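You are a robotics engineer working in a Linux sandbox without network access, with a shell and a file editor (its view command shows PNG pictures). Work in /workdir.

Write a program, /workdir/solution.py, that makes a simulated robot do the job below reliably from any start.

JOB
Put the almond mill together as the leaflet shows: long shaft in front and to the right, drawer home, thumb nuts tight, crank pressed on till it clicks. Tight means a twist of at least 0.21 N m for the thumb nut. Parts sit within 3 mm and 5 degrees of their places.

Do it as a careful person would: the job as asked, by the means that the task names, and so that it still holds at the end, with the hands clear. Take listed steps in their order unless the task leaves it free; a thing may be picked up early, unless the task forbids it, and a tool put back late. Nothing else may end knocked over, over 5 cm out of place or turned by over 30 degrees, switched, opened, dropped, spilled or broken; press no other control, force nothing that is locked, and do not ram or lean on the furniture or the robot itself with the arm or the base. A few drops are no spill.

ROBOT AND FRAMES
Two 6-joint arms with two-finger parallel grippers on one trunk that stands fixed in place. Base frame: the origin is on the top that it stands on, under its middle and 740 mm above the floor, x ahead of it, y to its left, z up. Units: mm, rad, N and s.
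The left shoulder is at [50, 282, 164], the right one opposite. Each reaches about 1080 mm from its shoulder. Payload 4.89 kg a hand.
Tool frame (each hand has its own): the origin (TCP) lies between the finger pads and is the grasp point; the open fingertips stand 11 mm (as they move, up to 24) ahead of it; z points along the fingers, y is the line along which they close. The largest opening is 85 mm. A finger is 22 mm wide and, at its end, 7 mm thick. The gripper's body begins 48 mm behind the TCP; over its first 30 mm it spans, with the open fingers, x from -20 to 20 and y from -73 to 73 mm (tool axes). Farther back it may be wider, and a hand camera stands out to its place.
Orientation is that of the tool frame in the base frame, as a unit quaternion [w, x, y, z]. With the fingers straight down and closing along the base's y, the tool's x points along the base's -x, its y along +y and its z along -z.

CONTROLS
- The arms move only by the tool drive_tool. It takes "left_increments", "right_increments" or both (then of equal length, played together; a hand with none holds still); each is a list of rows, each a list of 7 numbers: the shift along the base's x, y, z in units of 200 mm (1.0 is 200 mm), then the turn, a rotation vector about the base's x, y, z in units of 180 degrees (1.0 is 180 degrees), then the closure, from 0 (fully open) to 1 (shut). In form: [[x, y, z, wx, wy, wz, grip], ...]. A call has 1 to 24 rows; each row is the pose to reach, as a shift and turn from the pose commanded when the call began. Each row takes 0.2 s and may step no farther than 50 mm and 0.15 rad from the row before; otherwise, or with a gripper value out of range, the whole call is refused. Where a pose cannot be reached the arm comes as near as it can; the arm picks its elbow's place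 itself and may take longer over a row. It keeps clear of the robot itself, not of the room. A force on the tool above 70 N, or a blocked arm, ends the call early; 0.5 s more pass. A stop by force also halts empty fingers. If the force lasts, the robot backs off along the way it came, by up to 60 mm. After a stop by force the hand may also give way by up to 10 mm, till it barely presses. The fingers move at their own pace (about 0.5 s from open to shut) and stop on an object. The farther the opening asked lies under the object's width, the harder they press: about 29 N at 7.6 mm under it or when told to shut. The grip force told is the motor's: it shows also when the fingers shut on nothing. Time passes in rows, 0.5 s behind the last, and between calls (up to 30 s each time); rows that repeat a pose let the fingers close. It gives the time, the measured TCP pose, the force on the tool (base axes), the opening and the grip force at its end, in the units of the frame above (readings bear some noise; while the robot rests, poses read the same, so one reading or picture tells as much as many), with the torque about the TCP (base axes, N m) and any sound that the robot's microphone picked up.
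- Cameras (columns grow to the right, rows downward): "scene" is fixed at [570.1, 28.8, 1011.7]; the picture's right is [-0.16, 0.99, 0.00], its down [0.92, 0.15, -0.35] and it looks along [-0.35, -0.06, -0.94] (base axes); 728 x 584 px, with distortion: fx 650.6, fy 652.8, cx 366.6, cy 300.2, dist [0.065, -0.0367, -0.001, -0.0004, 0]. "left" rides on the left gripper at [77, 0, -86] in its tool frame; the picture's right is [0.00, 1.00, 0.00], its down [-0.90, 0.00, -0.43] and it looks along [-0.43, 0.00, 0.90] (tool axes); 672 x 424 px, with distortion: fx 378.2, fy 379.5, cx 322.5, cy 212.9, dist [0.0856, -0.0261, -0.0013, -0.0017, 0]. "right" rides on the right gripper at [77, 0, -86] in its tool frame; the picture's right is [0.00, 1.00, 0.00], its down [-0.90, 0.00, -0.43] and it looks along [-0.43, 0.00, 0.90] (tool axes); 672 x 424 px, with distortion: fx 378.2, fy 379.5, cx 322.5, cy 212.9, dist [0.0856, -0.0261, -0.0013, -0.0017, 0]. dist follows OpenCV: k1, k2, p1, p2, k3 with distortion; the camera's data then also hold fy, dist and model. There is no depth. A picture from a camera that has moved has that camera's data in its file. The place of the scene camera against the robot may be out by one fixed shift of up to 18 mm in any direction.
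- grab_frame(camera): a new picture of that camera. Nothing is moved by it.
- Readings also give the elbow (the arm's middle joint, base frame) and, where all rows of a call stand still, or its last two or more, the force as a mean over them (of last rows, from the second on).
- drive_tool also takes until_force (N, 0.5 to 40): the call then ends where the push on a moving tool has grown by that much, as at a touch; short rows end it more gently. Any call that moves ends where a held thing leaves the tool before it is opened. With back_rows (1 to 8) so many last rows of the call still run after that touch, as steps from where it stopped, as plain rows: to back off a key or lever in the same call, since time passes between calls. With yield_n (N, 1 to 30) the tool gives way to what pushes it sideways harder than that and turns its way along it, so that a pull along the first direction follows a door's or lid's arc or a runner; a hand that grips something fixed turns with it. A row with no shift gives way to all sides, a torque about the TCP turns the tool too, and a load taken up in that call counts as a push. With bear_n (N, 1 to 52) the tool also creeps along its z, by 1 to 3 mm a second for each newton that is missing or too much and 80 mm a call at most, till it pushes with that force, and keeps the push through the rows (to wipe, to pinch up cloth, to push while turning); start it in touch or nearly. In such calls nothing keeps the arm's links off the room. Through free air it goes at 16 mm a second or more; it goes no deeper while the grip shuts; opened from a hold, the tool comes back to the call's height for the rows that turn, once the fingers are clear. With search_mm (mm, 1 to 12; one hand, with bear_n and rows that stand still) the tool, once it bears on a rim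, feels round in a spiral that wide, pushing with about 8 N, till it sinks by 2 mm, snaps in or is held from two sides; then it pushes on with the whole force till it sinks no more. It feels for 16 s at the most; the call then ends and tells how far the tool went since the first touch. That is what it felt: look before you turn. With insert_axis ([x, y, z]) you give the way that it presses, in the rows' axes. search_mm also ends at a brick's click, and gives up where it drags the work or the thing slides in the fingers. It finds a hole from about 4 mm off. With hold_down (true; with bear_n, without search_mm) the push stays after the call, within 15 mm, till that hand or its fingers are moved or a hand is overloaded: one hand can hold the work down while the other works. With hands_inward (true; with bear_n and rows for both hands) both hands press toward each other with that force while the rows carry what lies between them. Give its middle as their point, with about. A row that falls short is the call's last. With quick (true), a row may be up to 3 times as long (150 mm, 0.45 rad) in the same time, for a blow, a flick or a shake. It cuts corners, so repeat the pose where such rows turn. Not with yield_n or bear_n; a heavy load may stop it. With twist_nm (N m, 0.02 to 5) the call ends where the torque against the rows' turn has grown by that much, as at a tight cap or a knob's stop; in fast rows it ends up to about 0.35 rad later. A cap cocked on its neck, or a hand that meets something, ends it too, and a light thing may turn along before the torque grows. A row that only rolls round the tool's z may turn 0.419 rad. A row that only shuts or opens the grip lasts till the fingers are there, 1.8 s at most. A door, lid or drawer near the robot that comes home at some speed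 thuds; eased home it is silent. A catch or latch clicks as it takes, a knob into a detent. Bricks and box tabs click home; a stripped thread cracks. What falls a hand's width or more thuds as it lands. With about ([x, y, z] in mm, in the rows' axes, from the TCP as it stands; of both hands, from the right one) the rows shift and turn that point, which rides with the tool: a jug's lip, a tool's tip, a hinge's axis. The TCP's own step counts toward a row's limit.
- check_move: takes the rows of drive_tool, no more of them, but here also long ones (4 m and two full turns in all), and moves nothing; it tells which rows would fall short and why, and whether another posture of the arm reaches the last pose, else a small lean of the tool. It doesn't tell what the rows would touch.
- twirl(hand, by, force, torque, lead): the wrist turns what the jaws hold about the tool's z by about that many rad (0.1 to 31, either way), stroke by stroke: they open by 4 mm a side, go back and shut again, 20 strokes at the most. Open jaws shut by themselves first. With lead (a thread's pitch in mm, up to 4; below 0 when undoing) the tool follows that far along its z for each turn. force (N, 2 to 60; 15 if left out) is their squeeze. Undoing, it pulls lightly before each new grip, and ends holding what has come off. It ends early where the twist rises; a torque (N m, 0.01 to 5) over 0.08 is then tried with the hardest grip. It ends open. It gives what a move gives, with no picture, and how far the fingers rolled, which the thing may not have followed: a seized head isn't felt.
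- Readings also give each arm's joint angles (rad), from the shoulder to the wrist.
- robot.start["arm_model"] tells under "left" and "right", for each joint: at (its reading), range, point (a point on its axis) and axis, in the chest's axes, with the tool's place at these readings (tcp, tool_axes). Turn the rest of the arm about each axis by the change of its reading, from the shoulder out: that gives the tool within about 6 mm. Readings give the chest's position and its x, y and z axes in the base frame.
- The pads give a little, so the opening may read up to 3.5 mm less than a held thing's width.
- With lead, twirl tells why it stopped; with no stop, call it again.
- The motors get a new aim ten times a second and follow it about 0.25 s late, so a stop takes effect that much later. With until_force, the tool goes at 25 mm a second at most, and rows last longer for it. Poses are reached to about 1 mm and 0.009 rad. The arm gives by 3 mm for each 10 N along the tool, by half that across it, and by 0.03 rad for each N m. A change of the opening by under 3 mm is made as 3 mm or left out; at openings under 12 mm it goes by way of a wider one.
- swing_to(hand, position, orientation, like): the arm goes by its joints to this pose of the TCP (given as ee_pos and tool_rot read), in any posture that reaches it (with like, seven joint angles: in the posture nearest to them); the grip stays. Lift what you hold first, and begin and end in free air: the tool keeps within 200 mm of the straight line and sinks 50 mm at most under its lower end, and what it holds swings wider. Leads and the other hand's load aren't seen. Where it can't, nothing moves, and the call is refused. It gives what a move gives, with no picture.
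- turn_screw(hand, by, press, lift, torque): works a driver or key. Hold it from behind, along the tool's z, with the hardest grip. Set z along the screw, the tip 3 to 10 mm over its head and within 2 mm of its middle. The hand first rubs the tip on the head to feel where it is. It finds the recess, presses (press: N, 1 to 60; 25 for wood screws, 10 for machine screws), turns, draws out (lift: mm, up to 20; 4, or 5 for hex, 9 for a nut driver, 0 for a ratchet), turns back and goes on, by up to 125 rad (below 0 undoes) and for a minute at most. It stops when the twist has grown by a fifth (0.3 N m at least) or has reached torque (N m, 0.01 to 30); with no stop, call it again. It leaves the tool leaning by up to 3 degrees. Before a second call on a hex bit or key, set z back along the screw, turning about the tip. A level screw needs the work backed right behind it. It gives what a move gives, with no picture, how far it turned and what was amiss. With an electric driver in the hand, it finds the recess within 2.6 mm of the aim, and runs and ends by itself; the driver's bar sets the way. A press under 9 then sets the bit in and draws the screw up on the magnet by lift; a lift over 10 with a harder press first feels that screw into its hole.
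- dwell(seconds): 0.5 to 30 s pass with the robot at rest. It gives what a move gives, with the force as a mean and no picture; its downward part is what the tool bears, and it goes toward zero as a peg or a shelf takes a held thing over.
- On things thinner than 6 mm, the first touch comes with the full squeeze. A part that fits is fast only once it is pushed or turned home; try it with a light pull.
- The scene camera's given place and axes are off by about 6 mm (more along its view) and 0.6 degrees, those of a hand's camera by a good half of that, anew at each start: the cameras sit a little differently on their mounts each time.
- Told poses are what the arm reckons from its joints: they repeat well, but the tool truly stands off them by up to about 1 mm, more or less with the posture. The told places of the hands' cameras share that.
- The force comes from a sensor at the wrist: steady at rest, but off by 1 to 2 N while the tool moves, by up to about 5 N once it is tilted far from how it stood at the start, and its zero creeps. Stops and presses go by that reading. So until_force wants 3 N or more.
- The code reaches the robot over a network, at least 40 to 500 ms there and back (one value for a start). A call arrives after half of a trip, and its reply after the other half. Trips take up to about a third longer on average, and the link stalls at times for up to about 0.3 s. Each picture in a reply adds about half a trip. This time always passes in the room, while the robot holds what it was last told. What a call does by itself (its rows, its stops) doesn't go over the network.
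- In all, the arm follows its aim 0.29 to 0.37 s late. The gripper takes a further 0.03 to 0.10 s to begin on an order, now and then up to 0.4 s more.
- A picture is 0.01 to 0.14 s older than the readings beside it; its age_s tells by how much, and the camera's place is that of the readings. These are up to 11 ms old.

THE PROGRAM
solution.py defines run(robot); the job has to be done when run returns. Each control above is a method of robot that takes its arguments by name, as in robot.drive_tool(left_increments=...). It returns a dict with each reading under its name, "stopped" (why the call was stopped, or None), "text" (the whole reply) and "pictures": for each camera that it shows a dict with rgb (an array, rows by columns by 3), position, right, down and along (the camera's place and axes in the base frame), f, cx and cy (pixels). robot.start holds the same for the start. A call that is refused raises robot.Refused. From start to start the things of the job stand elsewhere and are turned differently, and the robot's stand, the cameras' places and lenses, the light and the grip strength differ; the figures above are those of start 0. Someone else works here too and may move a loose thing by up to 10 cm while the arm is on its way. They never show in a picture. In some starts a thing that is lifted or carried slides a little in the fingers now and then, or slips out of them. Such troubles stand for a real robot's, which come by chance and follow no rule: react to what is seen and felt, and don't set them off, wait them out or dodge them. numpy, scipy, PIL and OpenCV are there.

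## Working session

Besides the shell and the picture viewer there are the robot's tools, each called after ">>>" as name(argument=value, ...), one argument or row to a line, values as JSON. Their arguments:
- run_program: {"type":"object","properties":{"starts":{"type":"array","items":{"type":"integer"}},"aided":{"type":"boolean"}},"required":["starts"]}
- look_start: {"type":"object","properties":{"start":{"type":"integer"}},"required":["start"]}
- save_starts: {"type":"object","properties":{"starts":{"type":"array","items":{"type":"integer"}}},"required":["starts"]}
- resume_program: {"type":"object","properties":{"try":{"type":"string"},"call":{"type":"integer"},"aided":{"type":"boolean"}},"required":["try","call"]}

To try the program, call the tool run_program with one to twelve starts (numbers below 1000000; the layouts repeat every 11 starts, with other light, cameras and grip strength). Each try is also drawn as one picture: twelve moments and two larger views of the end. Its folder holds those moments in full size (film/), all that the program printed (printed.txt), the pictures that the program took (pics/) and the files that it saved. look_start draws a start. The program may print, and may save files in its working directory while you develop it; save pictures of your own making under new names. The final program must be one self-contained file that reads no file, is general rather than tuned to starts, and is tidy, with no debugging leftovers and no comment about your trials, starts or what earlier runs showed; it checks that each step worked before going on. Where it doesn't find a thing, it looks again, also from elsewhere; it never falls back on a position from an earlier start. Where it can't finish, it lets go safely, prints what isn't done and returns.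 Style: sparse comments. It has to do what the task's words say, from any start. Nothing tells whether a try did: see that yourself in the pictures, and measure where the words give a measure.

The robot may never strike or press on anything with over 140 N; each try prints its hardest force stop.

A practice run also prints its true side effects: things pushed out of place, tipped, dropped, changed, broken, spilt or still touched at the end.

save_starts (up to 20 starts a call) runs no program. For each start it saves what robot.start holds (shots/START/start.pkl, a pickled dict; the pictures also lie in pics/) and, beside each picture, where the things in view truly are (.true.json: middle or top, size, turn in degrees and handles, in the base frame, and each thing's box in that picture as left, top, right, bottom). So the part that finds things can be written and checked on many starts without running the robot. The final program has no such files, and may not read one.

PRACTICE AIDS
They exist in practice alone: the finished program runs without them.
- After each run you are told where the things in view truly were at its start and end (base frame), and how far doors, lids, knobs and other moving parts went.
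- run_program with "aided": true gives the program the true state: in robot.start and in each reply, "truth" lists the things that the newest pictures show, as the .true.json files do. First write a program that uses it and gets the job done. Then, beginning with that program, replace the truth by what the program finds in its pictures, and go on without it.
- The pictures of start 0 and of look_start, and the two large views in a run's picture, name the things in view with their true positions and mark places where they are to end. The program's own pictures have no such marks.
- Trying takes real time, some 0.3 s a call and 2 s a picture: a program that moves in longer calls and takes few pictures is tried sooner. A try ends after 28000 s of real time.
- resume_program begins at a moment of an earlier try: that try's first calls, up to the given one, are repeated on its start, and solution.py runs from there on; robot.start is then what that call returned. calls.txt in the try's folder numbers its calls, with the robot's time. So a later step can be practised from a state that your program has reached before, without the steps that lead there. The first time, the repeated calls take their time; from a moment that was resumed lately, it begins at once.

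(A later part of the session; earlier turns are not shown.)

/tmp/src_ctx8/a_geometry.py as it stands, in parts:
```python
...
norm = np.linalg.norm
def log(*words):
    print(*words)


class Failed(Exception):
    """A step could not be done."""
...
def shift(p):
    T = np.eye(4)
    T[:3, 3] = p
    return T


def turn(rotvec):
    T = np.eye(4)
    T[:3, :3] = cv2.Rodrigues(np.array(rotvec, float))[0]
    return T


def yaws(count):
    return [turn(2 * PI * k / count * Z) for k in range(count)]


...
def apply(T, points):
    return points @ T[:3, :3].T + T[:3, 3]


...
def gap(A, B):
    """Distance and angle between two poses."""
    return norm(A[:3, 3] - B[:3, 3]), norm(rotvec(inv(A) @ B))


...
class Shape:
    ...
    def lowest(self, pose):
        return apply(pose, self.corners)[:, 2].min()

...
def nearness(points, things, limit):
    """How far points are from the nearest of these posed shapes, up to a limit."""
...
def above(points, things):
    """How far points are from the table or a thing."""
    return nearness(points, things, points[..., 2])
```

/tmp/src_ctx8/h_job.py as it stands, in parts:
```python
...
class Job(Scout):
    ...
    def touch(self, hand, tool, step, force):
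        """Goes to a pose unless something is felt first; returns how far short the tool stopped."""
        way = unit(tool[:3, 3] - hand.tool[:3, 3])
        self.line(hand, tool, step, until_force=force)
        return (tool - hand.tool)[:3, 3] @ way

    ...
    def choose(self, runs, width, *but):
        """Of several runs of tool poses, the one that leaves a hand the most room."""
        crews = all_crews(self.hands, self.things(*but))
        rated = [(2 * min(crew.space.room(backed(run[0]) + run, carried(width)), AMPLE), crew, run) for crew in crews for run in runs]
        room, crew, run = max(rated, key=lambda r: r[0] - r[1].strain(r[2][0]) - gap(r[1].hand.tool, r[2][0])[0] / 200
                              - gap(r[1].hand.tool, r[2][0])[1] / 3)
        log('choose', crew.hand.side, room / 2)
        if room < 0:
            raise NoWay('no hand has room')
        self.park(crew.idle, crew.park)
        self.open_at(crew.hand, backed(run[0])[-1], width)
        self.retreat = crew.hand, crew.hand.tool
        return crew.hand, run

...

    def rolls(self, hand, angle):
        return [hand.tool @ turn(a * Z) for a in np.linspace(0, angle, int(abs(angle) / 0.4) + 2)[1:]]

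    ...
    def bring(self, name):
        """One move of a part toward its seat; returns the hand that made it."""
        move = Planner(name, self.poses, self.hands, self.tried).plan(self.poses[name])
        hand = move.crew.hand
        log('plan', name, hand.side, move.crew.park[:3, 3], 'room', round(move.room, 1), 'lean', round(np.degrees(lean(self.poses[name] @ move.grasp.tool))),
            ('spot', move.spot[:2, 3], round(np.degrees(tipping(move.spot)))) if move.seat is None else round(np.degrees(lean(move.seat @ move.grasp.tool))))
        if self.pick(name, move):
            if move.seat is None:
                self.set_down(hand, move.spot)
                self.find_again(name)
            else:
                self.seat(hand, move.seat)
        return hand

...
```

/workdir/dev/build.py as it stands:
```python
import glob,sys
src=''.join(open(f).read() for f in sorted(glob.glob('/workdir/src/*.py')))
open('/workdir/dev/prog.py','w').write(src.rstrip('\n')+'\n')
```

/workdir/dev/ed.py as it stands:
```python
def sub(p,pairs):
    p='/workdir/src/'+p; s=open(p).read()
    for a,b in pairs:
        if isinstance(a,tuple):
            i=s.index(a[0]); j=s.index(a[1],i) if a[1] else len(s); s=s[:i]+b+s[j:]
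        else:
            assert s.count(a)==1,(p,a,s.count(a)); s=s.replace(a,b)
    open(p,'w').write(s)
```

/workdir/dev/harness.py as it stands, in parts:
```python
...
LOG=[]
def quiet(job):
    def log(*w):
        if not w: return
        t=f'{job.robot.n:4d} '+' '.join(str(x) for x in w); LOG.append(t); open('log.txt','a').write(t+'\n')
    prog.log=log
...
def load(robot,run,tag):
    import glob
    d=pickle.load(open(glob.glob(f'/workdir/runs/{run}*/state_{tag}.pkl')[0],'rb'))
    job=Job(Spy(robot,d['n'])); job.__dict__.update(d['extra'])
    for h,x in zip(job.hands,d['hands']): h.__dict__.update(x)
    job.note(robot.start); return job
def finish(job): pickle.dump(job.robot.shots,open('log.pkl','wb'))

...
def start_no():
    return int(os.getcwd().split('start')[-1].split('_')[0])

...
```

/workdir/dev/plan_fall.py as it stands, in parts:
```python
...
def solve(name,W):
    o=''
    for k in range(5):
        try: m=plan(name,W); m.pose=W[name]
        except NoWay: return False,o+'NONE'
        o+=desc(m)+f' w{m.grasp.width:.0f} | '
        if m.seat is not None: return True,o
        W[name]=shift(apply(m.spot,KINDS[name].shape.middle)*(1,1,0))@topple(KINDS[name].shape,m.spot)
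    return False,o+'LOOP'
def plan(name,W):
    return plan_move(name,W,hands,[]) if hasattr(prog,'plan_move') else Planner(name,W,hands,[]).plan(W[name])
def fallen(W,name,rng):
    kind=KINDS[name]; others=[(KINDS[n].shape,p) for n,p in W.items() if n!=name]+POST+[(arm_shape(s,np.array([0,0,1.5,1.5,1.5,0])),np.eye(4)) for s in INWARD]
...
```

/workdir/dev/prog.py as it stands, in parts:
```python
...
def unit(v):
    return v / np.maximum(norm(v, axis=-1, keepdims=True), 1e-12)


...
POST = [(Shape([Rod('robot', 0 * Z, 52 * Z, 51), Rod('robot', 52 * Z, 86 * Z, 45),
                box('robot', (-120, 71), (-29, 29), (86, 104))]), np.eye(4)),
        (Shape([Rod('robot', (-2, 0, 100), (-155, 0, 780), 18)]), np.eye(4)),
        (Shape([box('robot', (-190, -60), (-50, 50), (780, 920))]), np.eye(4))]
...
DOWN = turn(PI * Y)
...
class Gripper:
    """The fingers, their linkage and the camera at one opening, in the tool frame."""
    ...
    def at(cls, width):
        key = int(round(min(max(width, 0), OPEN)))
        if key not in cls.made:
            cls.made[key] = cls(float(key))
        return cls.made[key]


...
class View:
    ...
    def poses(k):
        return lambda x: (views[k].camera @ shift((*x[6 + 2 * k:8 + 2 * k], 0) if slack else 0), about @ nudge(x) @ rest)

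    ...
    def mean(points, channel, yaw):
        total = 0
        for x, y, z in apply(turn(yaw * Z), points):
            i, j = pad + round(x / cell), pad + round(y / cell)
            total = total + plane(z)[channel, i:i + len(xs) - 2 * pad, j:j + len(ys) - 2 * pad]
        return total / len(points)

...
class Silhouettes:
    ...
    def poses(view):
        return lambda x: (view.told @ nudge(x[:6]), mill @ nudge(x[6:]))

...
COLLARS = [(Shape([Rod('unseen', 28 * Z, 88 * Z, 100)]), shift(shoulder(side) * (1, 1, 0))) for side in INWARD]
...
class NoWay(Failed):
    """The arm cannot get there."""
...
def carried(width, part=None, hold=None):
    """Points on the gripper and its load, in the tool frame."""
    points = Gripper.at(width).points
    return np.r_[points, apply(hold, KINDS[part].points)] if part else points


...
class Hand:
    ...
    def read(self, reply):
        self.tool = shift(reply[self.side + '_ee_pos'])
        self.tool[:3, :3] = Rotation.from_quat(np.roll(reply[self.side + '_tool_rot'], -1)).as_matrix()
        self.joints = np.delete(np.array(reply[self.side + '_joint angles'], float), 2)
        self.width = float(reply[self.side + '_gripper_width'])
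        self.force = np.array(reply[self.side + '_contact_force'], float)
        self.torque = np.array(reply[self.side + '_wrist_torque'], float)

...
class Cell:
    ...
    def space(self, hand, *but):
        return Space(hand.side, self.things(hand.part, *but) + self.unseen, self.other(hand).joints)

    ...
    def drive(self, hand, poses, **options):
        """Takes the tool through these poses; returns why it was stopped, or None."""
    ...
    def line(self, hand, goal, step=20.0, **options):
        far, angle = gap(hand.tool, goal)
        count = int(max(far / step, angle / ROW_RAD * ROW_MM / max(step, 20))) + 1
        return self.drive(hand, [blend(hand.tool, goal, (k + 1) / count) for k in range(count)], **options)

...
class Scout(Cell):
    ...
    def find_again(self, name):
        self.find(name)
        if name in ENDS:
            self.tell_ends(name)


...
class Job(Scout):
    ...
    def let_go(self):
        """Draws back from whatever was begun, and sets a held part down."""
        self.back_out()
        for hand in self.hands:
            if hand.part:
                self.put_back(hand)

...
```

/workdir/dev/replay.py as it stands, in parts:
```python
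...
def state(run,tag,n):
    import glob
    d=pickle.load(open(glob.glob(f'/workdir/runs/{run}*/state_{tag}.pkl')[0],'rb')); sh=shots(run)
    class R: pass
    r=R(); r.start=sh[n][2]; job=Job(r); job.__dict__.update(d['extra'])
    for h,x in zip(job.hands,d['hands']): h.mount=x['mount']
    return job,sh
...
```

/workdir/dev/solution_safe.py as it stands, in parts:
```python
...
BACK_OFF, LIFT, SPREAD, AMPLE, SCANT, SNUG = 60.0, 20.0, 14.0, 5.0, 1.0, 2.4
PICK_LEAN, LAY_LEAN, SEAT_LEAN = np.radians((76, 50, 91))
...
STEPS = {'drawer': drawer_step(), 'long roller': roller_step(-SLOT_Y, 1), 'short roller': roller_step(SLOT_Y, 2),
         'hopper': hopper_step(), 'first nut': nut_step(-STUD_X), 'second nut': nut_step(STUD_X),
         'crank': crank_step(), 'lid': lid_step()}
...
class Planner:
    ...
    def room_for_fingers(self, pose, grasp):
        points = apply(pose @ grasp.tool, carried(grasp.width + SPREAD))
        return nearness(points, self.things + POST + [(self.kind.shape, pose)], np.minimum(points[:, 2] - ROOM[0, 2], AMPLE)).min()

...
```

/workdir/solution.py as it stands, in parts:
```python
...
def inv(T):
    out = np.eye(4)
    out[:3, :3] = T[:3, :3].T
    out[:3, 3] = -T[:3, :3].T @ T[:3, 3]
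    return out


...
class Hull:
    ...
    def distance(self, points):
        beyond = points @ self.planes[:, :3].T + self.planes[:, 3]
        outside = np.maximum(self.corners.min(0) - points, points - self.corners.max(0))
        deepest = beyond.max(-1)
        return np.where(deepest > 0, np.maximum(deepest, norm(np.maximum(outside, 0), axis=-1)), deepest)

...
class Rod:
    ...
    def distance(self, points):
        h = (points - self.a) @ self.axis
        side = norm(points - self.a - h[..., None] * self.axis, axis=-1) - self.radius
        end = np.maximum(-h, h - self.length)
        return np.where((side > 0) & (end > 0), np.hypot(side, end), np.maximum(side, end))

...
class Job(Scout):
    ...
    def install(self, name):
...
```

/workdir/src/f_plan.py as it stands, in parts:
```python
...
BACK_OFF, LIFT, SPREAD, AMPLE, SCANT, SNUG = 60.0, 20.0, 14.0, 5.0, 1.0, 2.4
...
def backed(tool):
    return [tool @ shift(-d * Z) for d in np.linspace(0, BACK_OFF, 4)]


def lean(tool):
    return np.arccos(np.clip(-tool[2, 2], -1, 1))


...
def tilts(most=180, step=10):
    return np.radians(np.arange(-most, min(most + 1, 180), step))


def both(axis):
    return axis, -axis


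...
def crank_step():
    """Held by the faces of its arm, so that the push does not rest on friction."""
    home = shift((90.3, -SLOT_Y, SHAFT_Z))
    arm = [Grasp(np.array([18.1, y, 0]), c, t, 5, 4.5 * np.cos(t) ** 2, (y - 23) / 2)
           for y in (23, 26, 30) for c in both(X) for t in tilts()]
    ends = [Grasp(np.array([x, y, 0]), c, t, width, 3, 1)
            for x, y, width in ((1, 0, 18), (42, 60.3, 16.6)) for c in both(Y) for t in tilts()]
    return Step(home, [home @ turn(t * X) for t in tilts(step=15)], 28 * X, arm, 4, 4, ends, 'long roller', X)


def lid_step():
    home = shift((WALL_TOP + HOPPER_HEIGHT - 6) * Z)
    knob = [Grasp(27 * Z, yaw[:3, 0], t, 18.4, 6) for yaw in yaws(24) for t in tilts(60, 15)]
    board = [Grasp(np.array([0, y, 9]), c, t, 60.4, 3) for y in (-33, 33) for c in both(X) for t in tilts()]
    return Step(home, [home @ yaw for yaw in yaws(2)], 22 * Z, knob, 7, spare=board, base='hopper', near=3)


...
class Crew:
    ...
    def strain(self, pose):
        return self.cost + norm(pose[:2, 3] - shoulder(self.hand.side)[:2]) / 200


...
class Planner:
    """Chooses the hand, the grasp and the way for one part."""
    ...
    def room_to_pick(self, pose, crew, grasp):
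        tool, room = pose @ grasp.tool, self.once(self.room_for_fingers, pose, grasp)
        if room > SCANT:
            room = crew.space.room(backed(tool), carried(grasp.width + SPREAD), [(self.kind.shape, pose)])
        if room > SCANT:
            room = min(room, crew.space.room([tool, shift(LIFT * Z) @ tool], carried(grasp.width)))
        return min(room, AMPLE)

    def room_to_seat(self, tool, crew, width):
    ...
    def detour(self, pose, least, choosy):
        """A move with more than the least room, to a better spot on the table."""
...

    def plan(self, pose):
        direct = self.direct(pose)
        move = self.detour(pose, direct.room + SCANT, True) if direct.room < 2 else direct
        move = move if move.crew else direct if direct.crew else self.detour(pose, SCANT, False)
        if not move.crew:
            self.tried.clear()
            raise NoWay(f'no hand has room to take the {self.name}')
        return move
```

```bash
cd /workdir && grep -n "def nearness" -A32 src/a_geometry.py && grep -n "def skin" -A12 src/a_geometry.py && python3 - <<'EOF'
import sys; sys.path.insert(0,'dev')
from ed import sub
sub('f_plan.py',[
("""    def plan(self, pose):
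        direct = self.direct(pose)
        move = self.detour(pose, direct.room + SCANT, True) if direct.room < 2 else direct
        move = move if move.crew else direct if direct.crew else self.detour(pose, SCANT, False)
        if not move.crew:
            self.tried.clear()
            raise NoWay(f'no hand has room to take the {self.name}')
        return move
""","""    def plan(self, pose):
        \"\"\"The best move; it has no crew if no hand has room to take the part.\"\"\"
        direct = self.direct(pose)
        move = self.detour(pose, direct.room + SCANT, True) if direct.room < 2 else direct
        return move if move.crew else direct if direct.crew else self.detour(pose, SCANT, False)

    def ways_out(self, pose):
        \"\"\"Shifts by which a part can slide without meeting anything or falling, those into the open first.\"\"\"
        points, middle = apply(shift(3 * Z) @ pose, self.kind.points), apply(pose, self.kind.shape.middle)
        things, found = self.things + POST, []
        for yaw in yaws(16):
            for offset in np.arange(5, 51, 5)[:, None] * yaw[:3, 0]:
                there = middle + offset
                drop = np.diff(above(np.array([middle, there]), self.things))[0]
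                if drop > 12 or there[0] < min(middle[0], 0) or nearness(points + offset, things, 5).min() < -1.5:
                    break
                found.append((nearness(np.array([there, there + 30 * Z]), things + COLLARS, 60).sum(), offset))
        return [offset for _, offset in sorted(found, key=lambda f: -f[0])]

    def drags(self, pose):
        \"\"\"Pairs of tool poses between which the shut fingers, just over a part's top, would slide it into the open.\"\"\"
        skin, fingers = apply(pose, self.kind.shape.skin(3)), Gripper.at(0).fingers.corners
        top = skin[np.argmax(skin[:, 2] - 0.2 * norm(skin - skin.mean(0), axis=1))]
        for offset, tilt, bearing, roll in product(self.ways_out(pose)[:1], np.radians((15, 35, 55)), yaws(8), yaws(4)):
            way = bearing @ turn(tilt * Y) @ roll @ DOWN
            corners = apply(way, fingers)
            start = shift(top + 5 * Z - corners[corners[:, 2] < corners[:, 2].min() + 0.5].mean(0)) @ way
            yield [start, shift(offset) @ start]
""")])
sub('h_job.py',[
("""        room, crew, run = max(rated, key=lambda r: r[0] - r[1].strain(r[2][0]) - gap(r[1].hand.tool, r[2][0])[0] / 200
                              - gap(r[1].hand.tool, r[2][0])[1] / 3)
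""","""        room, crew, run = max(rated, key=lambda r: r[0] - r[1].strain(r[2][0]) - np.dot(gap(r[1].hand.tool, r[2][0]), (0.005, 0.33)),
                              default=(-1, None, None))
"""),
("        log('choose', crew.hand.side, room / 2)\n","        log('choose', crew and crew.hand.side, room / 2)\n"),
("""    def rolls(self, hand, angle):""","""    def drag(self, name, runs):
        \"\"\"Slides a part that no hand can take into the open, under the shut fingertips.\"\"\"
        hand, (start, end) = self.choose(runs, 0, name)
        offset = (end - start)[:3, 3]
        log('drag', name, offset, round(np.degrees(lean(start))))
        if self.touch(hand, start, 4, 6) > 2:
            raise Failed(f'the fingers did not get to the {name}')
        self.touch(hand, shift(-10 * Z) @ start, 1, 4)
        self.drive(hand, [shift(share * offset - 1.2 * Z) @ hand.tool for share in np.linspace(0, 1, 14)])
        log('dragged', hand.force, (hand.tool - end)[:3, 3])
        self.poses[name], self.retreat = shift(offset) @ self.poses[name], None
        self.line(hand, shift(5 * Z) @ hand.tool)
        self.line(hand, backed(hand.tool)[-1], 10)
        self.find_again(name)
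        return hand

    def rolls(self, hand, angle):"""),
("""        move = Planner(name, self.poses, self.hands, self.tried).plan(self.poses[name])
        hand = move.crew.hand
""","""        planner = Planner(name, self.poses, self.hands, self.tried)
        move = planner.plan(self.poses[name])
        if not move.crew:
            self.tried.clear()
            return self.drag(name, list(planner.drags(self.poses[name])))
        hand = move.crew.hand
""")])
EOF
python3 dev/build.py; python3 - <<'EOF'
s=open('/workdir/dev/plan_fall.py').read()
s=s.replace("""        try: m=plan(name,W); m.pose=W[name]
        except NoWay: return False,o+'NONE'
""","""        pl=Planner(name,W,hands,[]); m=pl.plan(W[name]); m.pose=W[name]
        if not m.crew:
            runs=list(pl.drags(W[name])); rated=[(min(c.space.room(backed(r[0])+r,carried(0)),5),r) for c in pl.crews[:8] for r in runs]
            room,r=max(rated,key=lambda x:x[0],default=(-1,None))
            if room<0: return False,o+f'NONE {len(runs)} {room:.1f}'
            off=(r[1]-r[0])[:3,3]; o+=f'drag {off[:2].round()} r{room:.1f} t{np.degrees(lean(r[0])):.0f} | '; W[name]=shift(off)@W[name]; continue
""").replace("""def plan(name,W):
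    return plan_move(name,W,hands,[]) if hasattr(prog,'plan_move') else Planner(name,W,hands,[]).plan(W[name])
""","")
open('/workdir/dev/plan_fall.py','w').write(s)
EOF
export OMP_NUM_THREADS=1; (timeout 400 python3 dev/plan_fall.py "(2,40,47,48,49,50)" 480 "['first nut','second nut']" v > /tmp/f1.txt 2>&1 &) ; timeout 400 python3 dev/plan_fall.py "(1024,1091)" 480 "['drawer','long roller','short roller','hopper','crank','lid']" v > /tmp/f2.txt 2>&1; sleep 60; cat /tmp/f1.txt /tmp/f2.txt
```

```text
240:def nearness(points, things, limit):
241-    """How far points are from the nearest of these posed shapes, up to a limit."""
242-    room = np.zeros(points.shape[:-1]) + limit
243-    for shape, pose in things:
244-        local = apply(inv(pose), points)
245-        near = np.maximum(shape.low - local, local - shape.high).max(-1) < room
246-        if near.any():
247-            room[near] = np.minimum(room[near], shape.distance(local[near]))
248-    return room
249-
250-
251-def above(points, things):
252-    """How far points are from the table or a thing."""
253-    return nearness(points, things, points[..., 2])
254-
255-
185:    def skin(self, step):
186-        """Points spread over the corners and edges."""
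187-        return np.concatenate([self.corners] + [p for s in self.solids for p, _ in s.edges(step)])
188-
189-    def outline(self, eye):
190-        if self.sharp is None:
191-            points, along = joined(e for s in self.solids for e in s.edges(self.step))
192-            u, v = across(along)
193-            a = (np.arange(24)[:, None, None] + 0.37) * PI / 12
194-            solid = (self.distance(points + 0.4 * (np.cos(a) * u + np.sin(a) * v)) < 0).sum(0)
195-            keep = (np.abs(solid - 12) > 1) & (solid < 22)
196-            self.sharp = [(points[keep], along[keep])]
197-            for centre, axis, radius in self.holes:
2 layout 9 first nut [150. -68.  13.] z [ 0.9 -0.5  0. ] gap 1 drag [-19. -46.] r5.0 t15 | r r5.0 t6 ->[  61. -157.] tip90 w28 | r r5.0 t31 s60 w28 |  44s
40 layout 6 first nut [227. -16.  11.] z [0.3 0.6 0.7] gap 1 drag [-19. -46.] r5.0 t35 | l r5.0 t21 s60 w28 |  31s
47 layout 1 second nut [  70. -250.    8.] z [-0.  0. -1.] gap 1 drag [35. 35.] r5.0 t35 | r r2.9 t45 ->[ 163. -236.] tip85 w28 | r r5.0 t31 s60 w28 |  44s
48 layout 1 first nut [ 69. -65.  14.] z [ 0.4 -0.9  0. ] gap 1 drag [ 35. -35.] r5.0 t15 | r r5.0 t16 s75 w28 |  22s
49 layout 0 second nut [158. 113.  13.] z [-1.  -0.2  0. ] gap 2 drag [19. 46.] r4.9 t55 | l r5.0 t15 ->[298. 181.] tip90 w28 | l r5.0 t15 s75 w28 |  30s
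50 layout 8 first nut [157. -64.   8.] z [0. 0. 1.] gap 1 drag [ 19. -46.] r0.8 t35 | r r5.0 t15 s15 w28 |  22s
cases 6 bad 0 last 50
1024 layout 6 crank [121. -96.  23.] z [-0.9  0.3 -0. ] gap 36 drag [37. 15.] r5.0 t55 | drag [5. 0.] r5.0 t35 | drag [-5.  2.] r5.0 t35 | drag [5. 0.] r5.0 t35 | drag [-5.  0.] r5.0 t35 | LOOP 116s
1091 layout 6 lid [222. 145.  30.] z [-0. -1.  0.] gap 7 drag [ 0. 50.] r5.0 t35 | drag [5. 0.] r5.0 t15 | drag [5. 0.] r5.0 t15 | drag [50.  0.] r5.0 t15 | l r4.9 t41 s60 w18 |  64s
cases 2 bad 1 last 1091
```

```bash
cd /workdir && python3 - <<'EOF'
import sys; sys.path.insert(0,'dev')
from ed import sub
sub('f_plan.py',[
("""        top = skin[np.argmax(skin[:, 2] - 0.2 * norm(skin - skin.mean(0), axis=1))]
""","""        crest = skin[skin[:, 2] > skin[:, 2].max() - 1]
        tops = np.r_[[crest.mean(0)], crest]
        top = tops[np.argmin(norm(tops - tops[0], axis=1) + 10 * self.kind.shape.distance(apply(inv(pose), tops)))]
"""),
("for x, y, width in ((1, 0, 18), (42, 60.3, 16.6)) for c in both(Y) for t in tilts()]","for x, y, width in ((1, 0, 18), (42, 60.3, 16.6)) for c in both(Y) + both(Z) for t in tilts()]"),
("18.4, 6) for yaw in yaws(24) for t in tilts(60, 15)]","18.4, 6) for yaw in yaws(24) for t in tilts(90, 15)]"),
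])
EOF
python3 dev/build.py; cat > dev/driver_resume.py <<'EOF'
import sys; sys.path.insert(0,'/workdir/dev')
from harness import *
CASES={23:('047_start23','survey','drawer'),28:('047_start28','hopper','first nut'),30:('047_start30','hopper','first nut')}
FORCE=False
def run(robot):
    r,tag,name=CASES[start_no()]
    job=load(robot,r,tag); quiet(job)
    prog.print=lambda *a:(print(*a),prog.log('PRINT',*a))
    for h in job.hands: h.closure=1.0 if h.width<1 else 1-h.width/85
    job.poses[name]=pickle.load(open(f'/tmp/{r}.pkl','rb'))[0]
    if name!='drawer': job.tighten=lambda name: (_ for _ in ()).throw(SystemExit)
    try:
        if FORCE: job.drag(name,list(Planner(name,job.poses,job.hands,[]).drags(job.poses[name])))
        job.install(name)
    except SystemExit: pass
    finally: finish(job); print('\n'.join(l[:150] for l in LOG if '  mill' not in l and '  held' not in l))
EOF
cp dev/driver_resume.py solution.py
```

```text
(no output)
```

>>> resume_program(
  try="047_start23",
  call=55,
)

```text
start 23: the program ran to its end; ended at 645 s after 132 calls; force stops 0; side effects: none; picture: runs/048_start23/film.png
truly, at the start (base frame, mm): flour drawer middle [88.0, 171.0, 21.0], turned -90.0 degrees; short shaft roller middle [278.0, -147.0, 30.0], turned -10.0 degrees; long shaft roller middle [191.0, -152.0, 30.0], turned 4.0 degrees; mill hopper middle [290.0, 158.0, 28.0], turned -155.0 degrees; hopper lid middle [216.0, 338.0, 17.0], turned -122.0 degrees; thumb nut middle [-2.0, -77.0, 9.0], turned -88.0 degrees; thumb nut middle [47.0, -84.0, 9.0], turned -101.0 degrees; mill crank middle [62.0, -278.0, 9.0], turned -21.0 degrees; leaflet middle [499.0, 94.0, 133.0], turned -91.0 degrees; roller rest middle [237.0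, -138.0, 7.0], turned -102.0 degrees
truly, at the end (base frame, mm): flour drawer middle [205.0, 11.0, 29.0], turned -90.0 degrees; short shaft roller middle [278.0, -147.0, 30.0], turned -10.0 degrees; long shaft roller middle [191.0, -152.0, 30.0], turned 4.0 degrees; mill hopper middle [290.0, 158.0, 28.0], turned -155.0 degrees; hopper lid middle [216.0, 338.0, 17.0], turned -122.0 degrees; thumb nut middle [-2.0, -77.0, 9.0], turned -88.0 degrees; thumb nut middle [47.0, -84.0, 9.0], turned -101.0 degrees; mill crank middle [62.0, -278.0, 9.0], turned -21.0 degrees; roller rest middle [237.0, -138.0, 7.0], turned -102.0 degrees; leaflet middle [499.0, 94.0, 133.0], turned -91.0 degrees; gun barrel middle [280.0, -580.0, 45.0], turned -90.0 degrees; round nozzle middle [175.0, -524.0, 22.0], turned -90.0 degrees; nozzle block middle [175.0, -560.0, 11.0], turned -90.0 degrees
Trying again: the drawer is not where it was.
  30 plan drawer right [330. 310. 330.] room 5.0 lean 1 ('spot', array([  25.15, -187.44]), 89)
  34 glance drawer 55.3 [-0.8   0.4   0.44] 0.2 0.49
  38 glance drawer 41.6 [ 0.05 -1.47  0.23] 0.6 0.46
  39 route [5.5, 2.5]
  49 spot drawer [  20.   -165.     42.37] 3 (array([  20.76, -164.97,   39.49]), 89, -1.6) 0.55
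  55 spot drawer [  20.76 -164.97   39.49] 3 (array([  20.75, -164.96,   39.38]), 89, -1.7) 0.53
  57 ends drawer [1.4 0. ]
  57 plan drawer right [330. 310. 330.] room 5.0 lean 1 ('spot', array([  97.5, -157.9]), 89)
  60 glance drawer 55.7 [ 0.92 -3.57  0.  ] 2.3 0.02
  60 PRINT Trying again: the drawer is not where it was.
  66 spot drawer [  19.12 -165.77   39.68] 3 (array([  80.34, -215.91,   40.67]), 90, -0.9) 0.56
  72 spot drawer [  80.34 -215.91   40.67] 3 (array([  81.1 , -216.43,   38.6 ]), 90, -2.6) 0.66
  74 ends drawer [0.35 0.  ]
  76 ends drawer [1.1 0. ]
  76 plan drawer right [330. 310. 330.] room 5.0 lean 30 ('spot', array([ 245.43, -317.84]), 90)
  78 glance drawer 55.7 [0.34 1.68 1.15] 0.1 0.59
  82 glance drawer 42.0 [ 0.36  0.04 -0.45] 0.3 0.57
  95 spot drawer [ 260.   -300.     41.18] 3 (array([ 261.45, -299.74,   43.57]), 90, 2.3) 0.55
 101 spot drawer [ 261.45 -299.74   43.57] 3 (array([ 259.65, -299.64,   44.67]), 90, 3.5) 0.55
 103 ends drawer [1.06 0.  ]
 103 plan drawer right [330. 310. 330.] room 5.0 lean 45 ('spot', array([ 267.14, -307.14]), 0)
 106 glance drawer 17.7 [ 1.04  1.85 -1.66] 0.2 0.47
 110 glance drawer 4.0 [ 0.21 -0.07 -0.65] 0.2 0.52
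 122 spot drawer [ 260.  -300.    20.7] 3 (array([ 258.99, -302.17,   20.7 ]), 0, -0.0) 0.65
 129 spot drawer [ 258.99 -302.17   20.7 ] 3 (array([ 258.89, -302.24,   19.77]), 1, -1.9) 0.57
 131 ends drawer [0.55 0.  ]
 131 plan drawer right [330. 310. 330.] room 5.0 lean 1 0
 134 glance drawer 18.1 [-0.13  0.96  1.35] 0.4 0.52
 138 glance drawer 4.0 [ 0.49 -0.22  0.12] 0.6 0.56
 147 seat drawer short 0.1 [ 0.22 -0.26  0.17] [-0.3  0.5  1.4]
 149 choose right 3.40000000000002
 153 drawer pushed [-0.24 -0.43 -0.  ] [-1.4  0.4  1.2]
 162 check drawer [-0.77  0.35  1.67] [ 1.94  2.19 -1.24] 0.59
```

>>> resume_program(
  try="047_start28",
  call=228,
)

```text
start 28: the program ran to its end; ended at 1020 s after 114 calls; force stops 0; side effects: none; picture: runs/049_start28/film.png
truly, at the start (base frame, mm): flour drawer middle [34.0, 127.0, 21.0], turned -92.0 degrees; short shaft roller middle [271.0, -194.0, 30.0], turned -3.0 degrees; long shaft roller middle [185.0, -211.0, 30.0], turned 12.0 degrees; mill hopper middle [341.0, 305.0, 28.0], turned 138.0 degrees; hopper lid middle [84.0, 261.0, 17.0], turned 86.0 degrees; thumb nut middle [164.0, -49.0, 9.0], turned -115.0 degrees; thumb nut middle [80.0, -150.0, 9.0], turned -122.0 degrees; mill crank middle [66.0, -246.0, 9.0], turned 1.0 degrees; leaflet middle [449.0, -38.0, 133.0], turned -92.0 degrees
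truly, at the end (base frame, mm): flour drawer middle [205.0, 62.0, 29.0], turned -90.0 degrees; short shaft roller middle [238.0, 59.0, 98.0], turned 0.0 degrees; long shaft roller middle [192.0, 37.0, 98.0], turned 180.0 degrees; mill hopper middle [215.0, 60.0, 153.0], turned -90.0 degrees; hopper lid middle [84.0, 261.0, 17.0], turned 86.0 degrees; thumb nut middle [164.0, -49.0, 9.0], turned -115.0 degrees; thumb nut middle [215.0, 128.0, 144.0], turned -3.0 degrees; mill crank middle [66.0, -246.0, 9.0], turned 1.0 degrees; leaflet middle [449.0, -38.0, 133.0], turned -92.0 degrees; roller rest middle [229.0, -191.0, 7.0], turned -94.0 degrees; gun barrel middle [280.0, -530.0, 45.0], turned -90.0 degrees; round nozzle middle [175.0, -474.0, 22.0], turned -90.0 degrees; nozzle block middle [175.0, -510.0, 11.0], turned -90.0 degrees; star nozzle middle [175.0, -546.0, 22.0], turned -90.0 degrees
Trying again: the fingers missed the first nut.
Trying again: no hand has room.
Trying again: no hand has room.
 169 plan first nut right [380. 180. 600.] room 2.4 lean 47 0
 172 glance first nut 42.0 [-2.29  2.91 -0.48] 4.6 0.52
 176 glance first nut 27.2 [ 2.86  5.19 -0.4 ] 0.6 0.48
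 177 PRINT Trying again: the fingers missed the first nut.
 186 spot first nut [203.5   98.52 139.99] 3 (array([202.65,  95.32, 137.85]), 6, 128.8) 0.52
 193 spot first nut [202.65  95.32 137.85] 3 (array([204.58,  95.09, 139.22]), 6, 130.3) 0.54
 193 choose left -5.0578383442203805
 193 PRINT Trying again: no hand has room.
 200 spot first nut [204.58  95.09 139.22] 3 (array([203.94,  95.98, 137.97]), 1, 129.5) 0.55
 206 spot first nut [203.94  95.98 137.97] 3 (array([204.48,  97.19, 138.46]), 2, 130.0) 0.61
 206 choose left -0.6739024766481876
 206 PRINT Trying again: no hand has room.
 213 spot first nut [204.48  97.19 138.46] 3 (array([204.57,  96.98, 139.2 ]), 2, 130.7) 0.58
 219 spot first nut [204.57  96.98 139.2 ] 3 (array([204.83,  96.45, 139.85]), 4, 131.1) 0.57
 219 choose left 3.685552840415311
 221 drag first nut [-35.36  35.36   0.  ] 15
 224   [224] extra {'heard': 'thud'}
 224 dragged [-0.1 -0.2 -0.3] [ 0.41  0.26 -8.18]
 232 spot first nut [169.47 131.81 139.85] 3 (array([286.75, 144.04,  13.6 ]), 90, -0.0) 0.82
 238 spot first nut [286.75 144.04  13.6 ] 3 (array([287.99, 144.79,  13.6 ]), 90, 0.0) 0.61
 238 plan first nut left [ 330. -310.  330.] room 5.0 lean 15 ('spot', array([ 27.04, 137.34]), 90)
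 242 glance first nut 41.1 [-1.46 -0.42  0.3 ] 1.0 0.61
 246 glance first nut 27.2 [-1.11 -0.03  0.15] 1.0 0.77
 258 spot first nut [ 35.  135.   13.6] 3 (array([ 31.63, 134.73,  13.6 ]), 90, 0.0) 0.63
 264 spot first nut [ 31.63 134.73  13.6 ] 3 (array([ 31.39, 134.97,  13.6 ]), 90, 0.0) 0.6
 264 plan first nut left [ 330. -310.  330.] room 3.9 lean 33 60
 266 glance first nut 41.1 [ 1.44 -0.01 -0.05] 2.8 0.49
 270 glance first nut 27.5 [-0.91 -3.13  0.03] 0.1 0.47
 281   [281] drive_tool stopped: stopped in row 2 (left hand): it sank and bears again, or is held from two sides; the commanded pose is now the measu
 281   [281] extra {'the left tool went since the first touch': [1.3, 2.5, -10.2]}
 281 seat first nut short 0.7 [-0.36  1.96  0.67] [ 0.8 -3.8  0.4]
```

>>> resume_program(
  try="047_start30",
  call=199,
)

```text
start 30: the program ran to its end; ended at 571 s after 36 calls; force stops 0; side effects: none; picture: runs/050_start30/film.png
truly, at the start (base frame, mm): flour drawer middle [110.0, 135.0, 21.0], turned -79.0 degrees; short shaft roller middle [332.0, -192.0, 30.0], turned -2.0 degrees; long shaft roller middle [247.0, -210.0, 30.0], turned 13.0 degrees; mill hopper middle [274.0, 242.0, 28.0], turned 84.0 degrees; thumb nut middle [147.0, -224.0, 9.0], turned -22.0 degrees; thumb nut middle [103.0, -103.0, 9.0], turned 102.0 degrees; mill crank middle [140.0, -305.0, 9.0], turned -26.0 degrees; leaflet middle [515.0, 70.0, 133.0], turned -91.0 degrees; roller rest middle [290.0, -189.0, 7.0], turned -93.0 degrees
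truly, at the end (base frame, mm): flour drawer middle [205.0, 10.0, 29.0], turned -90.0 degrees; short shaft roller middle [237.0, 10.0, 98.0], turned 180.0 degrees; long shaft roller middle [192.0, -13.0, 98.0], turned 1.0 degrees; mill hopper middle [214.0, 11.0, 153.0], turned -90.0 degrees; hopper lid middle [100.0, 297.0, 17.0], turned 31.0 degrees; thumb nut middle [215.0, 78.0, 144.0], turned -146.0 degrees; mill crank middle [140.0, -305.0, 9.0], turned -26.0 degrees; leaflet middle [515.0, 70.0, 133.0], turned -91.0 degrees; roller rest middle [290.0, -189.0, 7.0], turned -93.0 degrees
 177 plan first nut right [330. 310. 330.] room 5.0 lean 40 ('spot', array([  16.54, -202.54]), 90)
 180 glance first nut 30.8 [ 0.86  0.46 -0.07] 0.2 0.61
 184 glance first nut 16.7 [1.46 1.34 0.15] 0.5 0.56
 196 spot first nut [  20.  -195.    13.6] 3 (array([  20.87, -194.41,   13.6 ]), 90, -0.0) 0.81
 196 plan first nut right [380. 180. 600.] room 5.0 lean 30 60
 200 glance first nut 41.6 [-0.13  0.17  0.2 ] 1.1 0.63
 204 glance first nut 27.9 [ 0.54 -0.11  0.02] 0.1 0.68
 205 route [10, 7]
 211   [211] extra {'the right tool went since the first touch': [0.7, 0.5, -1.1]}
 211 seat first nut short -0.2 [-0.3  -0.4  -0.18] [10.  -0.4  7.4]
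```

```bash
cd /workdir && cp dev/solution_safe.py solution.py; cat > /tmp/c4.py <<'EOF'
import sys; sys.path.insert(0,'/workdir/dev')
from replay import *
import time
from plan_rand import desc
prog.log=lambda *a: None
job,sh=state('047_start28','hopper',228); name='first nut'
pose=shift((204.5,96.5,128.7)); job.poses[name]=pose
pl=Planner(name,job.poses,job.hands,[])
G=[g for g in STEPS[name].grasps if lean(pose@g.tool)<PICK_LEAN]
ok=[g for g in G if pl.room_for_fingers(pose,g)>1]; print(len(G),len(ok))
for g in ok:
    tool=pose@g.tool; out=[]
    for c in pl.crews:
        a=c.space.room(backed(tool),carried(g.width+SPREAD),[(pl.kind.shape,pose)])
        if a>-3: out.append((c.hand.side[0],round(a,1),round(c.space.room([shift(20*Z)@tool],carried(g.width)),1),round(c.space.room([shift(10*Z)@tool],carried(g.width)),1)))
    print(tool[:3,2].round(1),round(pl.room_for_fingers(pose,g),1),out[:3])
EOF
OMP_NUM_THREADS=1 timeout 550 python3 /tmp/c4.py | sed 's/np.float64//g' | head -40
```

```text
264 20
[ 0.  -1.  -0.3] 3.3 []
[ 0.  -0.9 -0.5] 4.8 [('r', 4.8, 2.6, 5.3)]
[ 0.  -0.7 -0.7] 5.0 [('r', 6.8, 1.6, 3.6)]
[ 0.  -0.5 -0.9] 5.0 [('r', 1.4, -0.2, 2.5), ('r', 5.7, -0.2, 2.5)]
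[ 0.  -0.3 -1. ] 4.0 [('r', 4.0, -0.7, 2.0), ('r', 4.0, -0.7, 2.0), ('r', 4.0, -0.7, 2.0)]
[ 0.2 -0.9 -0.3] 2.8 []
[ 0.2 -0.8 -0.5] 2.6 [('r', -2.9, -1.2, 0.5)]
[ 0.2 -0.7 -0.7] 1.4 [('r', 1.4, -1.7, -1.2)]
[-0.2 -0.8 -0.5] 2.6 [('l', -2.6, -1.2, 0.5), ('l', -2.6, -1.2, 0.5), ('r', -1.1, -1.2, 0.5)]
[-0.3 -0.9 -0.3] 3.3 []
[-0.  -0.3 -1. ] 4.0 [('r', 4.0, -0.7, 2.0), ('r', 4.0, -0.7, 2.0), ('r', 4.0, -0.7, 2.0)]
[-0.  -0.5 -0.9] 5.0 [('r', 5.7, -0.2, 2.5), ('r', 5.7, -0.2, 2.5), ('r', 5.7, -0.2, 2.5)]
[-0.  -0.7 -0.7] 5.0 [('r', 4.7, 1.6, 3.6), ('r', 6.8, 1.6, 3.6)]
[-0.  -0.9 -0.5] 4.8 [('r', 4.8, 2.6, 5.3)]
[-0.  -1.  -0.3] 3.3 []
[ 0.2 -0.7 -0.7] 1.4 [('r', 1.4, -1.7, -1.2), ('r', 1.4, -1.7, -1.2)]
[ 0.2 -0.8 -0.5] 2.6 [('r', -2.9, -1.2, 0.5)]
[ 0.3 -0.9 -0.3] 2.8 []
[-0.3 -0.9 -0.3] 3.3 []
[-0.2 -0.8 -0.5] 2.6 [('l', -2.7, -1.2, 0.5), ('l', -2.7, -1.2, 0.5), ('l', -2.7, -1.2, 0.5)]
```

```bash
cd /workdir && python3 - <<'EOF'
import sys; sys.path.insert(0,'dev')
from ed import sub
sub('f_plan.py',[
("""        if room > SCANT:
            room = min(room, crew.space.room([tool, shift(LIFT * Z) @ tool], carried(grasp.width)))
        return min(room, AMPLE)
""","""        if room > SCANT:
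            rises = (crew.space.room([tool, shift(height * Z) @ tool], carried(grasp.width)) for height in (LIFT, LIFT / 2))
            full = next(rises)
            room = min(room, full if full > 1.5 * SCANT else min(next(rises), 1.5 * SCANT))
        return min(room, AMPLE)
"""),
(("""        points, middle = apply(shift(3 * Z) @ pose, self.kind.points)""","""        return [offset for _, offset in sorted(found"""),
"""        points, middle = apply(shift(3 * Z) @ pose, self.kind.points), apply(pose, self.kind.shape.middle)
        foot, things, found = np.r_[middle[:2], self.kind.shape.lowest(pose) - 1.5], self.things + POST, []
        for way in (yaw[:3, 0] for yaw in yaws(16)):
            for offset in np.arange(5, 51, 5)[:, None] * way:
                there, falls = middle + offset, foot[2] > 12 and above((foot + offset + 8 * way)[None], self.things)[0] > 2
                if falls or there[0] < min(middle[0], 0) or nearness(points + offset, things, 5).min() < -1.5:
                    break
                found.append((nearness(np.array([there, there + 30 * Z]), things + COLLARS, 60).sum(), offset))
""")])
EOF
python3 dev/build.py; sed -n '/def ways_out/,$p' src/f_plan.py; grep -n "def lowest" -A3 src/a_geometry.py; cat dev/ed.py; cat dev/plan_all.py
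```

```text
    def ways_out(self, pose):
        """Shifts by which a part can slide without meeting anything or falling, those into the open first."""
        points, middle = apply(shift(3 * Z) @ pose, self.kind.points), apply(pose, self.kind.shape.middle)
        foot, things, found = np.r_[middle[:2], self.kind.shape.lowest(pose) - 1.5], self.things + POST, []
        for way in (yaw[:3, 0] for yaw in yaws(16)):
            for offset in np.arange(5, 51, 5)[:, None] * way:
                there, falls = middle + offset, foot[2] > 12 and above((foot + offset + 8 * way)[None], self.things)[0] > 2
                if falls or there[0] < min(middle[0], 0) or nearness(points + offset, things, 5).min() < -1.5:
                    break
                found.append((nearness(np.array([there, there + 30 * Z]), things + COLLARS, 60).sum(), offset))
        return [offset for _, offset in sorted(found, key=lambda f: -f[0])]

    def drags(self, pose):
        """Pairs of tool poses between which the shut fingers, just over a part's top, would slide it into the open."""
        skin, fingers = apply(pose, self.kind.shape.skin(3)), Gripper.at(0).fingers.corners
        crest = skin[skin[:, 2] > skin[:, 2].max() - 1]
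        tops = np.r_[[crest.mean(0)], crest]
        top = tops[np.argmin(norm(tops - tops[0], axis=1) + 10 * self.kind.shape.distance(apply(inv(pose), tops)))]
        for offset, tilt, bearing, roll in product(self.ways_out(pose)[:1], np.radians((15, 35, 55)), yaws(8), yaws(4)):
            way = bearing @ turn(tilt * Y) @ roll @ DOWN
            corners = apply(way, fingers)
            start = shift(top + 5 * Z - corners[corners[:, 2] < corners[:, 2].min() + 0.5].mean(0)) @ way
            yield [start, shift(offset) @ start]


219:    def lowest(self, pose):
220-        return apply(pose, self.corners)[:, 2].min()
221-
222-    def plan(self, pose, count):
def sub(p,pairs):
    p='/workdir/src/'+p; s=open(p).read()
    for a,b in pairs:
        if isinstance(a,tuple):
            i=s.index(a[0]); j=s.index(a[1],i) if a[1] else len(s); s=s[:i]+b+s[j:]
        else:
            assert s.count(a)==1,(p,a,s.count(a)); s=s.replace(a,b)
    open(p,'w').write(s)
import sys; sys.path.insert(0,'/workdir/dev')
from mock import *
import prog,time
hands=[Hand(s) for s in INWARD]
def desc(m):
    return f"{m.crew.hand.side[0]}{m.crew.cost and PARKS.index(tuple(int(abs(v)) for v in m.crew.park[:3,3]))} r{m.room:.1f} t{np.degrees(lean(m.grasp.tool)):.0f}"+(f" s{np.degrees(lean(m.seat@m.grasp.tool)):.0f}" if m.seat is not None else f" ->{m.spot[:2,3].round()}")
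for s in eval(sys.argv[1]):
    W=world(s); mill=W['mill']; out=[]
    P=np.array([W[n][:2,3] for n in STEPS]); bench=np.c_[P.min(0)+35,P.max(0)-25]
    for name,step in STEPS.items():
        t=time.time(); o=name[:2]+' '
        for k in range(3):
            try: m=Planner(name,W,hands,[]).plan(W[name])
            except NoWay: o+='NONE'; break
            o+=desc(m)+' '
            if m.seat is not None: break
            W[name]=m.spot
        out.append(o+'%.0fs'%(time.time()-t))
        W[name]=mill@step.home
        if name=='crank': W[name]=W[name]@turn(-PI/2*X)
    print(s,' | '.join(out),flush=True)
```

```bash
cd /workdir && cat > solution.py <<'EOF'
import sys; sys.path.insert(0,'/workdir/dev')
from harness import *
def run(robot):
    r,tag='047_start30','hopper'
    job=load(robot,r,tag); quiet(job)
    for h in job.hands: h.closure=1.0 if h.width<1 else 1-h.width/85
    job.poses['first nut']=pickle.load(open(f'/tmp/{r}.pkl','rb'))[0]
    try:
        for name in ('first nut','second nut','crank','lid'):
            try: job.drag(name,list(Planner(name,job.poses,job.hands,[]).drags(job.poses[name])))
            except Failed as e: prog.log('FAILED',e); job.let_go()
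    finally: finish(job); print('\n'.join(l[:150] for l in LOG if '  mill' not in l and '  held' not in l))
EOF
```

```text
(no output)
```

>>> resume_program(
  try="047_start30",
  call=199,
)

```text
start 30: the program ran to its end; ended at 598 s after 52 calls; force stops 0; side effects: none; picture: runs/051_start30/film.png
truly, at the start (base frame, mm): flour drawer middle [110.0, 135.0, 21.0], turned -79.0 degrees; short shaft roller middle [332.0, -192.0, 30.0], turned -2.0 degrees; long shaft roller middle [247.0, -210.0, 30.0], turned 13.0 degrees; mill hopper middle [274.0, 242.0, 28.0], turned 84.0 degrees; thumb nut middle [147.0, -224.0, 9.0], turned -22.0 degrees; thumb nut middle [103.0, -103.0, 9.0], turned 102.0 degrees; mill crank middle [140.0, -305.0, 9.0], turned -26.0 degrees; leaflet middle [515.0, 70.0, 133.0], turned -91.0 degrees; roller rest middle [290.0, -189.0, 7.0], turned -93.0 degrees
truly, at the end (base frame, mm): flour drawer middle [205.0, 10.0, 29.0], turned -90.0 degrees; short shaft roller middle [237.0, 10.0, 98.0], turned 180.0 degrees; long shaft roller middle [192.0, -13.0, 98.0], turned 1.0 degrees; mill hopper middle [214.0, 11.0, 153.0], turned -90.0 degrees; hopper lid middle [84.0, 256.0, 17.0], turned 31.0 degrees; thumb nut middle [147.0, -217.0, 11.0], turned -17.0 degrees; mill crank middle [169.0, -305.0, 9.0], turned -26.0 degrees; roller rest middle [290.0, -189.0, 7.0], turned -93.0 degrees; gun barrel middle [280.0, -580.0, 45.0], turned -90.0 degrees; round nozzle middle [175.0, -524.0, 22.0], turned -90.0 degrees; nozzle block middle [175.0, -560.0, 11.0], turned -90.0 degrees
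 177 choose right 5.0
 178 drag first nut [ 0. 40.  0.] 35
 181 dragged [-0.4  1.   0.6] [-0.07  0.12 -7.61]
 190 spot first nut [  40.81 -259.2    13.6 ] 3 (array([  43.11, -293.44,   13.6 ]), 90, -0.0) 0.79
 190 choose right 5.0
 191 drag second nut [ 0. 20.  0.] 35
 194 dragged [-0.7  0.  -0.6] [-0.24  0.09 -4.19]
 202 spot second nut [ 147.66 -203.41    8.3 ] 3 (array([ 146.57, -215.79,   10.72]), 42, -0.0) 0.86
 202 choose right 5.0
 203 drag crank [30.  0.  0.] 35
 206 dragged [-2.   0.9  4.6] [-0.41 -0.12 -3.15]
 214 spot crank [ 170.28 -303.56    9.  ] 3 (array([ 169.45, -303.37,    9.  ]), 0, -0.0) 0.8
 214 choose left 5.0
 217 drag lid [-17.22 -41.57   0.  ] 35
 220 dragged [0.3 2.7 6.4] [ 0.35  0.03 -6.58]
 229 spot lid [ 81.35 257.37  17.  ] 3 (array([ 84.71, 258.06,  17.  ]), 0, 0.0) 0.73
```

```bash
cd /workdir && python3 - <<'EOF'
import sys; sys.path.insert(0,'dev')
from ed import sub
sub('f_plan.py',[
("""just over a part's top, would slide it into the open.""","""just behind a part's top, would slide it into the open."""),
("start = shift(top + 5 * Z - corners[","start = shift(top + 5 * (Z - unit(offset)) - corners["),
])
EOF
python3 dev/build.py; sed -i "s/for name in ('first nut','second nut','crank','lid')/for name in ('first nut','second nut','first nut','second nut','crank')/" solution.py
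```

```text
(no output)
```

>>> resume_program(
  try="047_start30",
  call=199,
)

```text
start 30: the program ran to its end; ended at 621 s after 63 calls; force stops 0; side effects: none; picture: runs/052_start30/film.png
truly, at the start (base frame, mm): flour drawer middle [110.0, 135.0, 21.0], turned -79.0 degrees; short shaft roller middle [332.0, -192.0, 30.0], turned -2.0 degrees; long shaft roller middle [247.0, -210.0, 30.0], turned 13.0 degrees; mill hopper middle [274.0, 242.0, 28.0], turned 84.0 degrees; thumb nut middle [147.0, -224.0, 9.0], turned -22.0 degrees; thumb nut middle [103.0, -103.0, 9.0], turned 102.0 degrees; mill crank middle [140.0, -305.0, 9.0], turned -26.0 degrees; leaflet middle [515.0, 70.0, 133.0], turned -91.0 degrees; roller rest middle [290.0, -189.0, 7.0], turned -93.0 degrees
truly, at the end (base frame, mm): flour drawer middle [205.0, 10.0, 29.0], turned -90.0 degrees; short shaft roller middle [237.0, 10.0, 98.0], turned 180.0 degrees; long shaft roller middle [192.0, -13.0, 98.0], turned 1.0 degrees; mill hopper middle [214.0, 11.0, 153.0], turned -90.0 degrees; thumb nut middle [149.0, -201.0, 9.0], turned -22.0 degrees; thumb nut middle [27.0, -283.0, 9.0], turned -120.0 degrees; mill crank middle [142.0, -304.0, 9.0], turned -27.0 degrees; roller rest middle [290.0, -189.0, 7.0], turned -93.0 degrees; round nozzle middle [175.0, -524.0, 22.0], turned -90.0 degrees; nozzle block middle [175.0, -560.0, 11.0], turned -90.0 degrees; leaflet middle [515.0, 70.0, 133.0], turned -91.0 degrees; gun barrel middle [280.0, -580.0, 45.0], turned -90.0 degrees; star nozzle middle [175.0, -596.0, 22.0], turned -90.0 degrees
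 177 choose right 4.335513287718001
 179 drag first nut [ 0. 40.  0.] 35
 182 dragged [0.  0.7 0.8] [ 0.13 -0.28 -7.81]
 190 spot first nut [  40.81 -259.2    13.6 ] 3 (array([  21.99, -285.89,   11.16]), 41, 0.5) 0.73
 190 choose right 5.0
 191 drag second nut [ 0. 20.  0.] 15
 194 dragged [-0.2 -1.7  4.1] [ 0.54 -0.09 -5.43]
 203 spot second nut [ 147.66 -203.41    8.3 ] 3 (array([ 147.68, -203.72,    8.3 ]), 0, 0.0) 0.76
 203 choose right 5.0
 204 drag first nut [28.28 28.28  0.  ] 35
 207 dragged [-0.4  1.1  0.7] [-0.19 -0.1  -8.54]
 215 spot first nut [  50.27 -257.61   11.16] 3 (array([  27.28, -282.5 ,    8.3 ]), 0, 0.0) 0.84
 215 choose right 5.0
 216 drag second nut [1.91 4.62 0.  ] 15
 219 dragged [-0.6 -1.6  3.9] [-0.58 -0.88 -5.53]
 228 spot second nut [ 149.6 -199.1    8.3] 3 (array([ 149.31, -199.96,    8.3 ]), 0, 0.0) 0.73
 228 choose right 5.0
 229 drag crank [30.  0.  0.] 35
 232 dragged [0.3 0.5 0.7] [-0.11  0.17 -7.63]
 240 spot crank [ 170.28 -303.56    9.  ] 3 (array([ 143.12, -302.3 ,    9.  ]), 0, -0.0) 0.89
```

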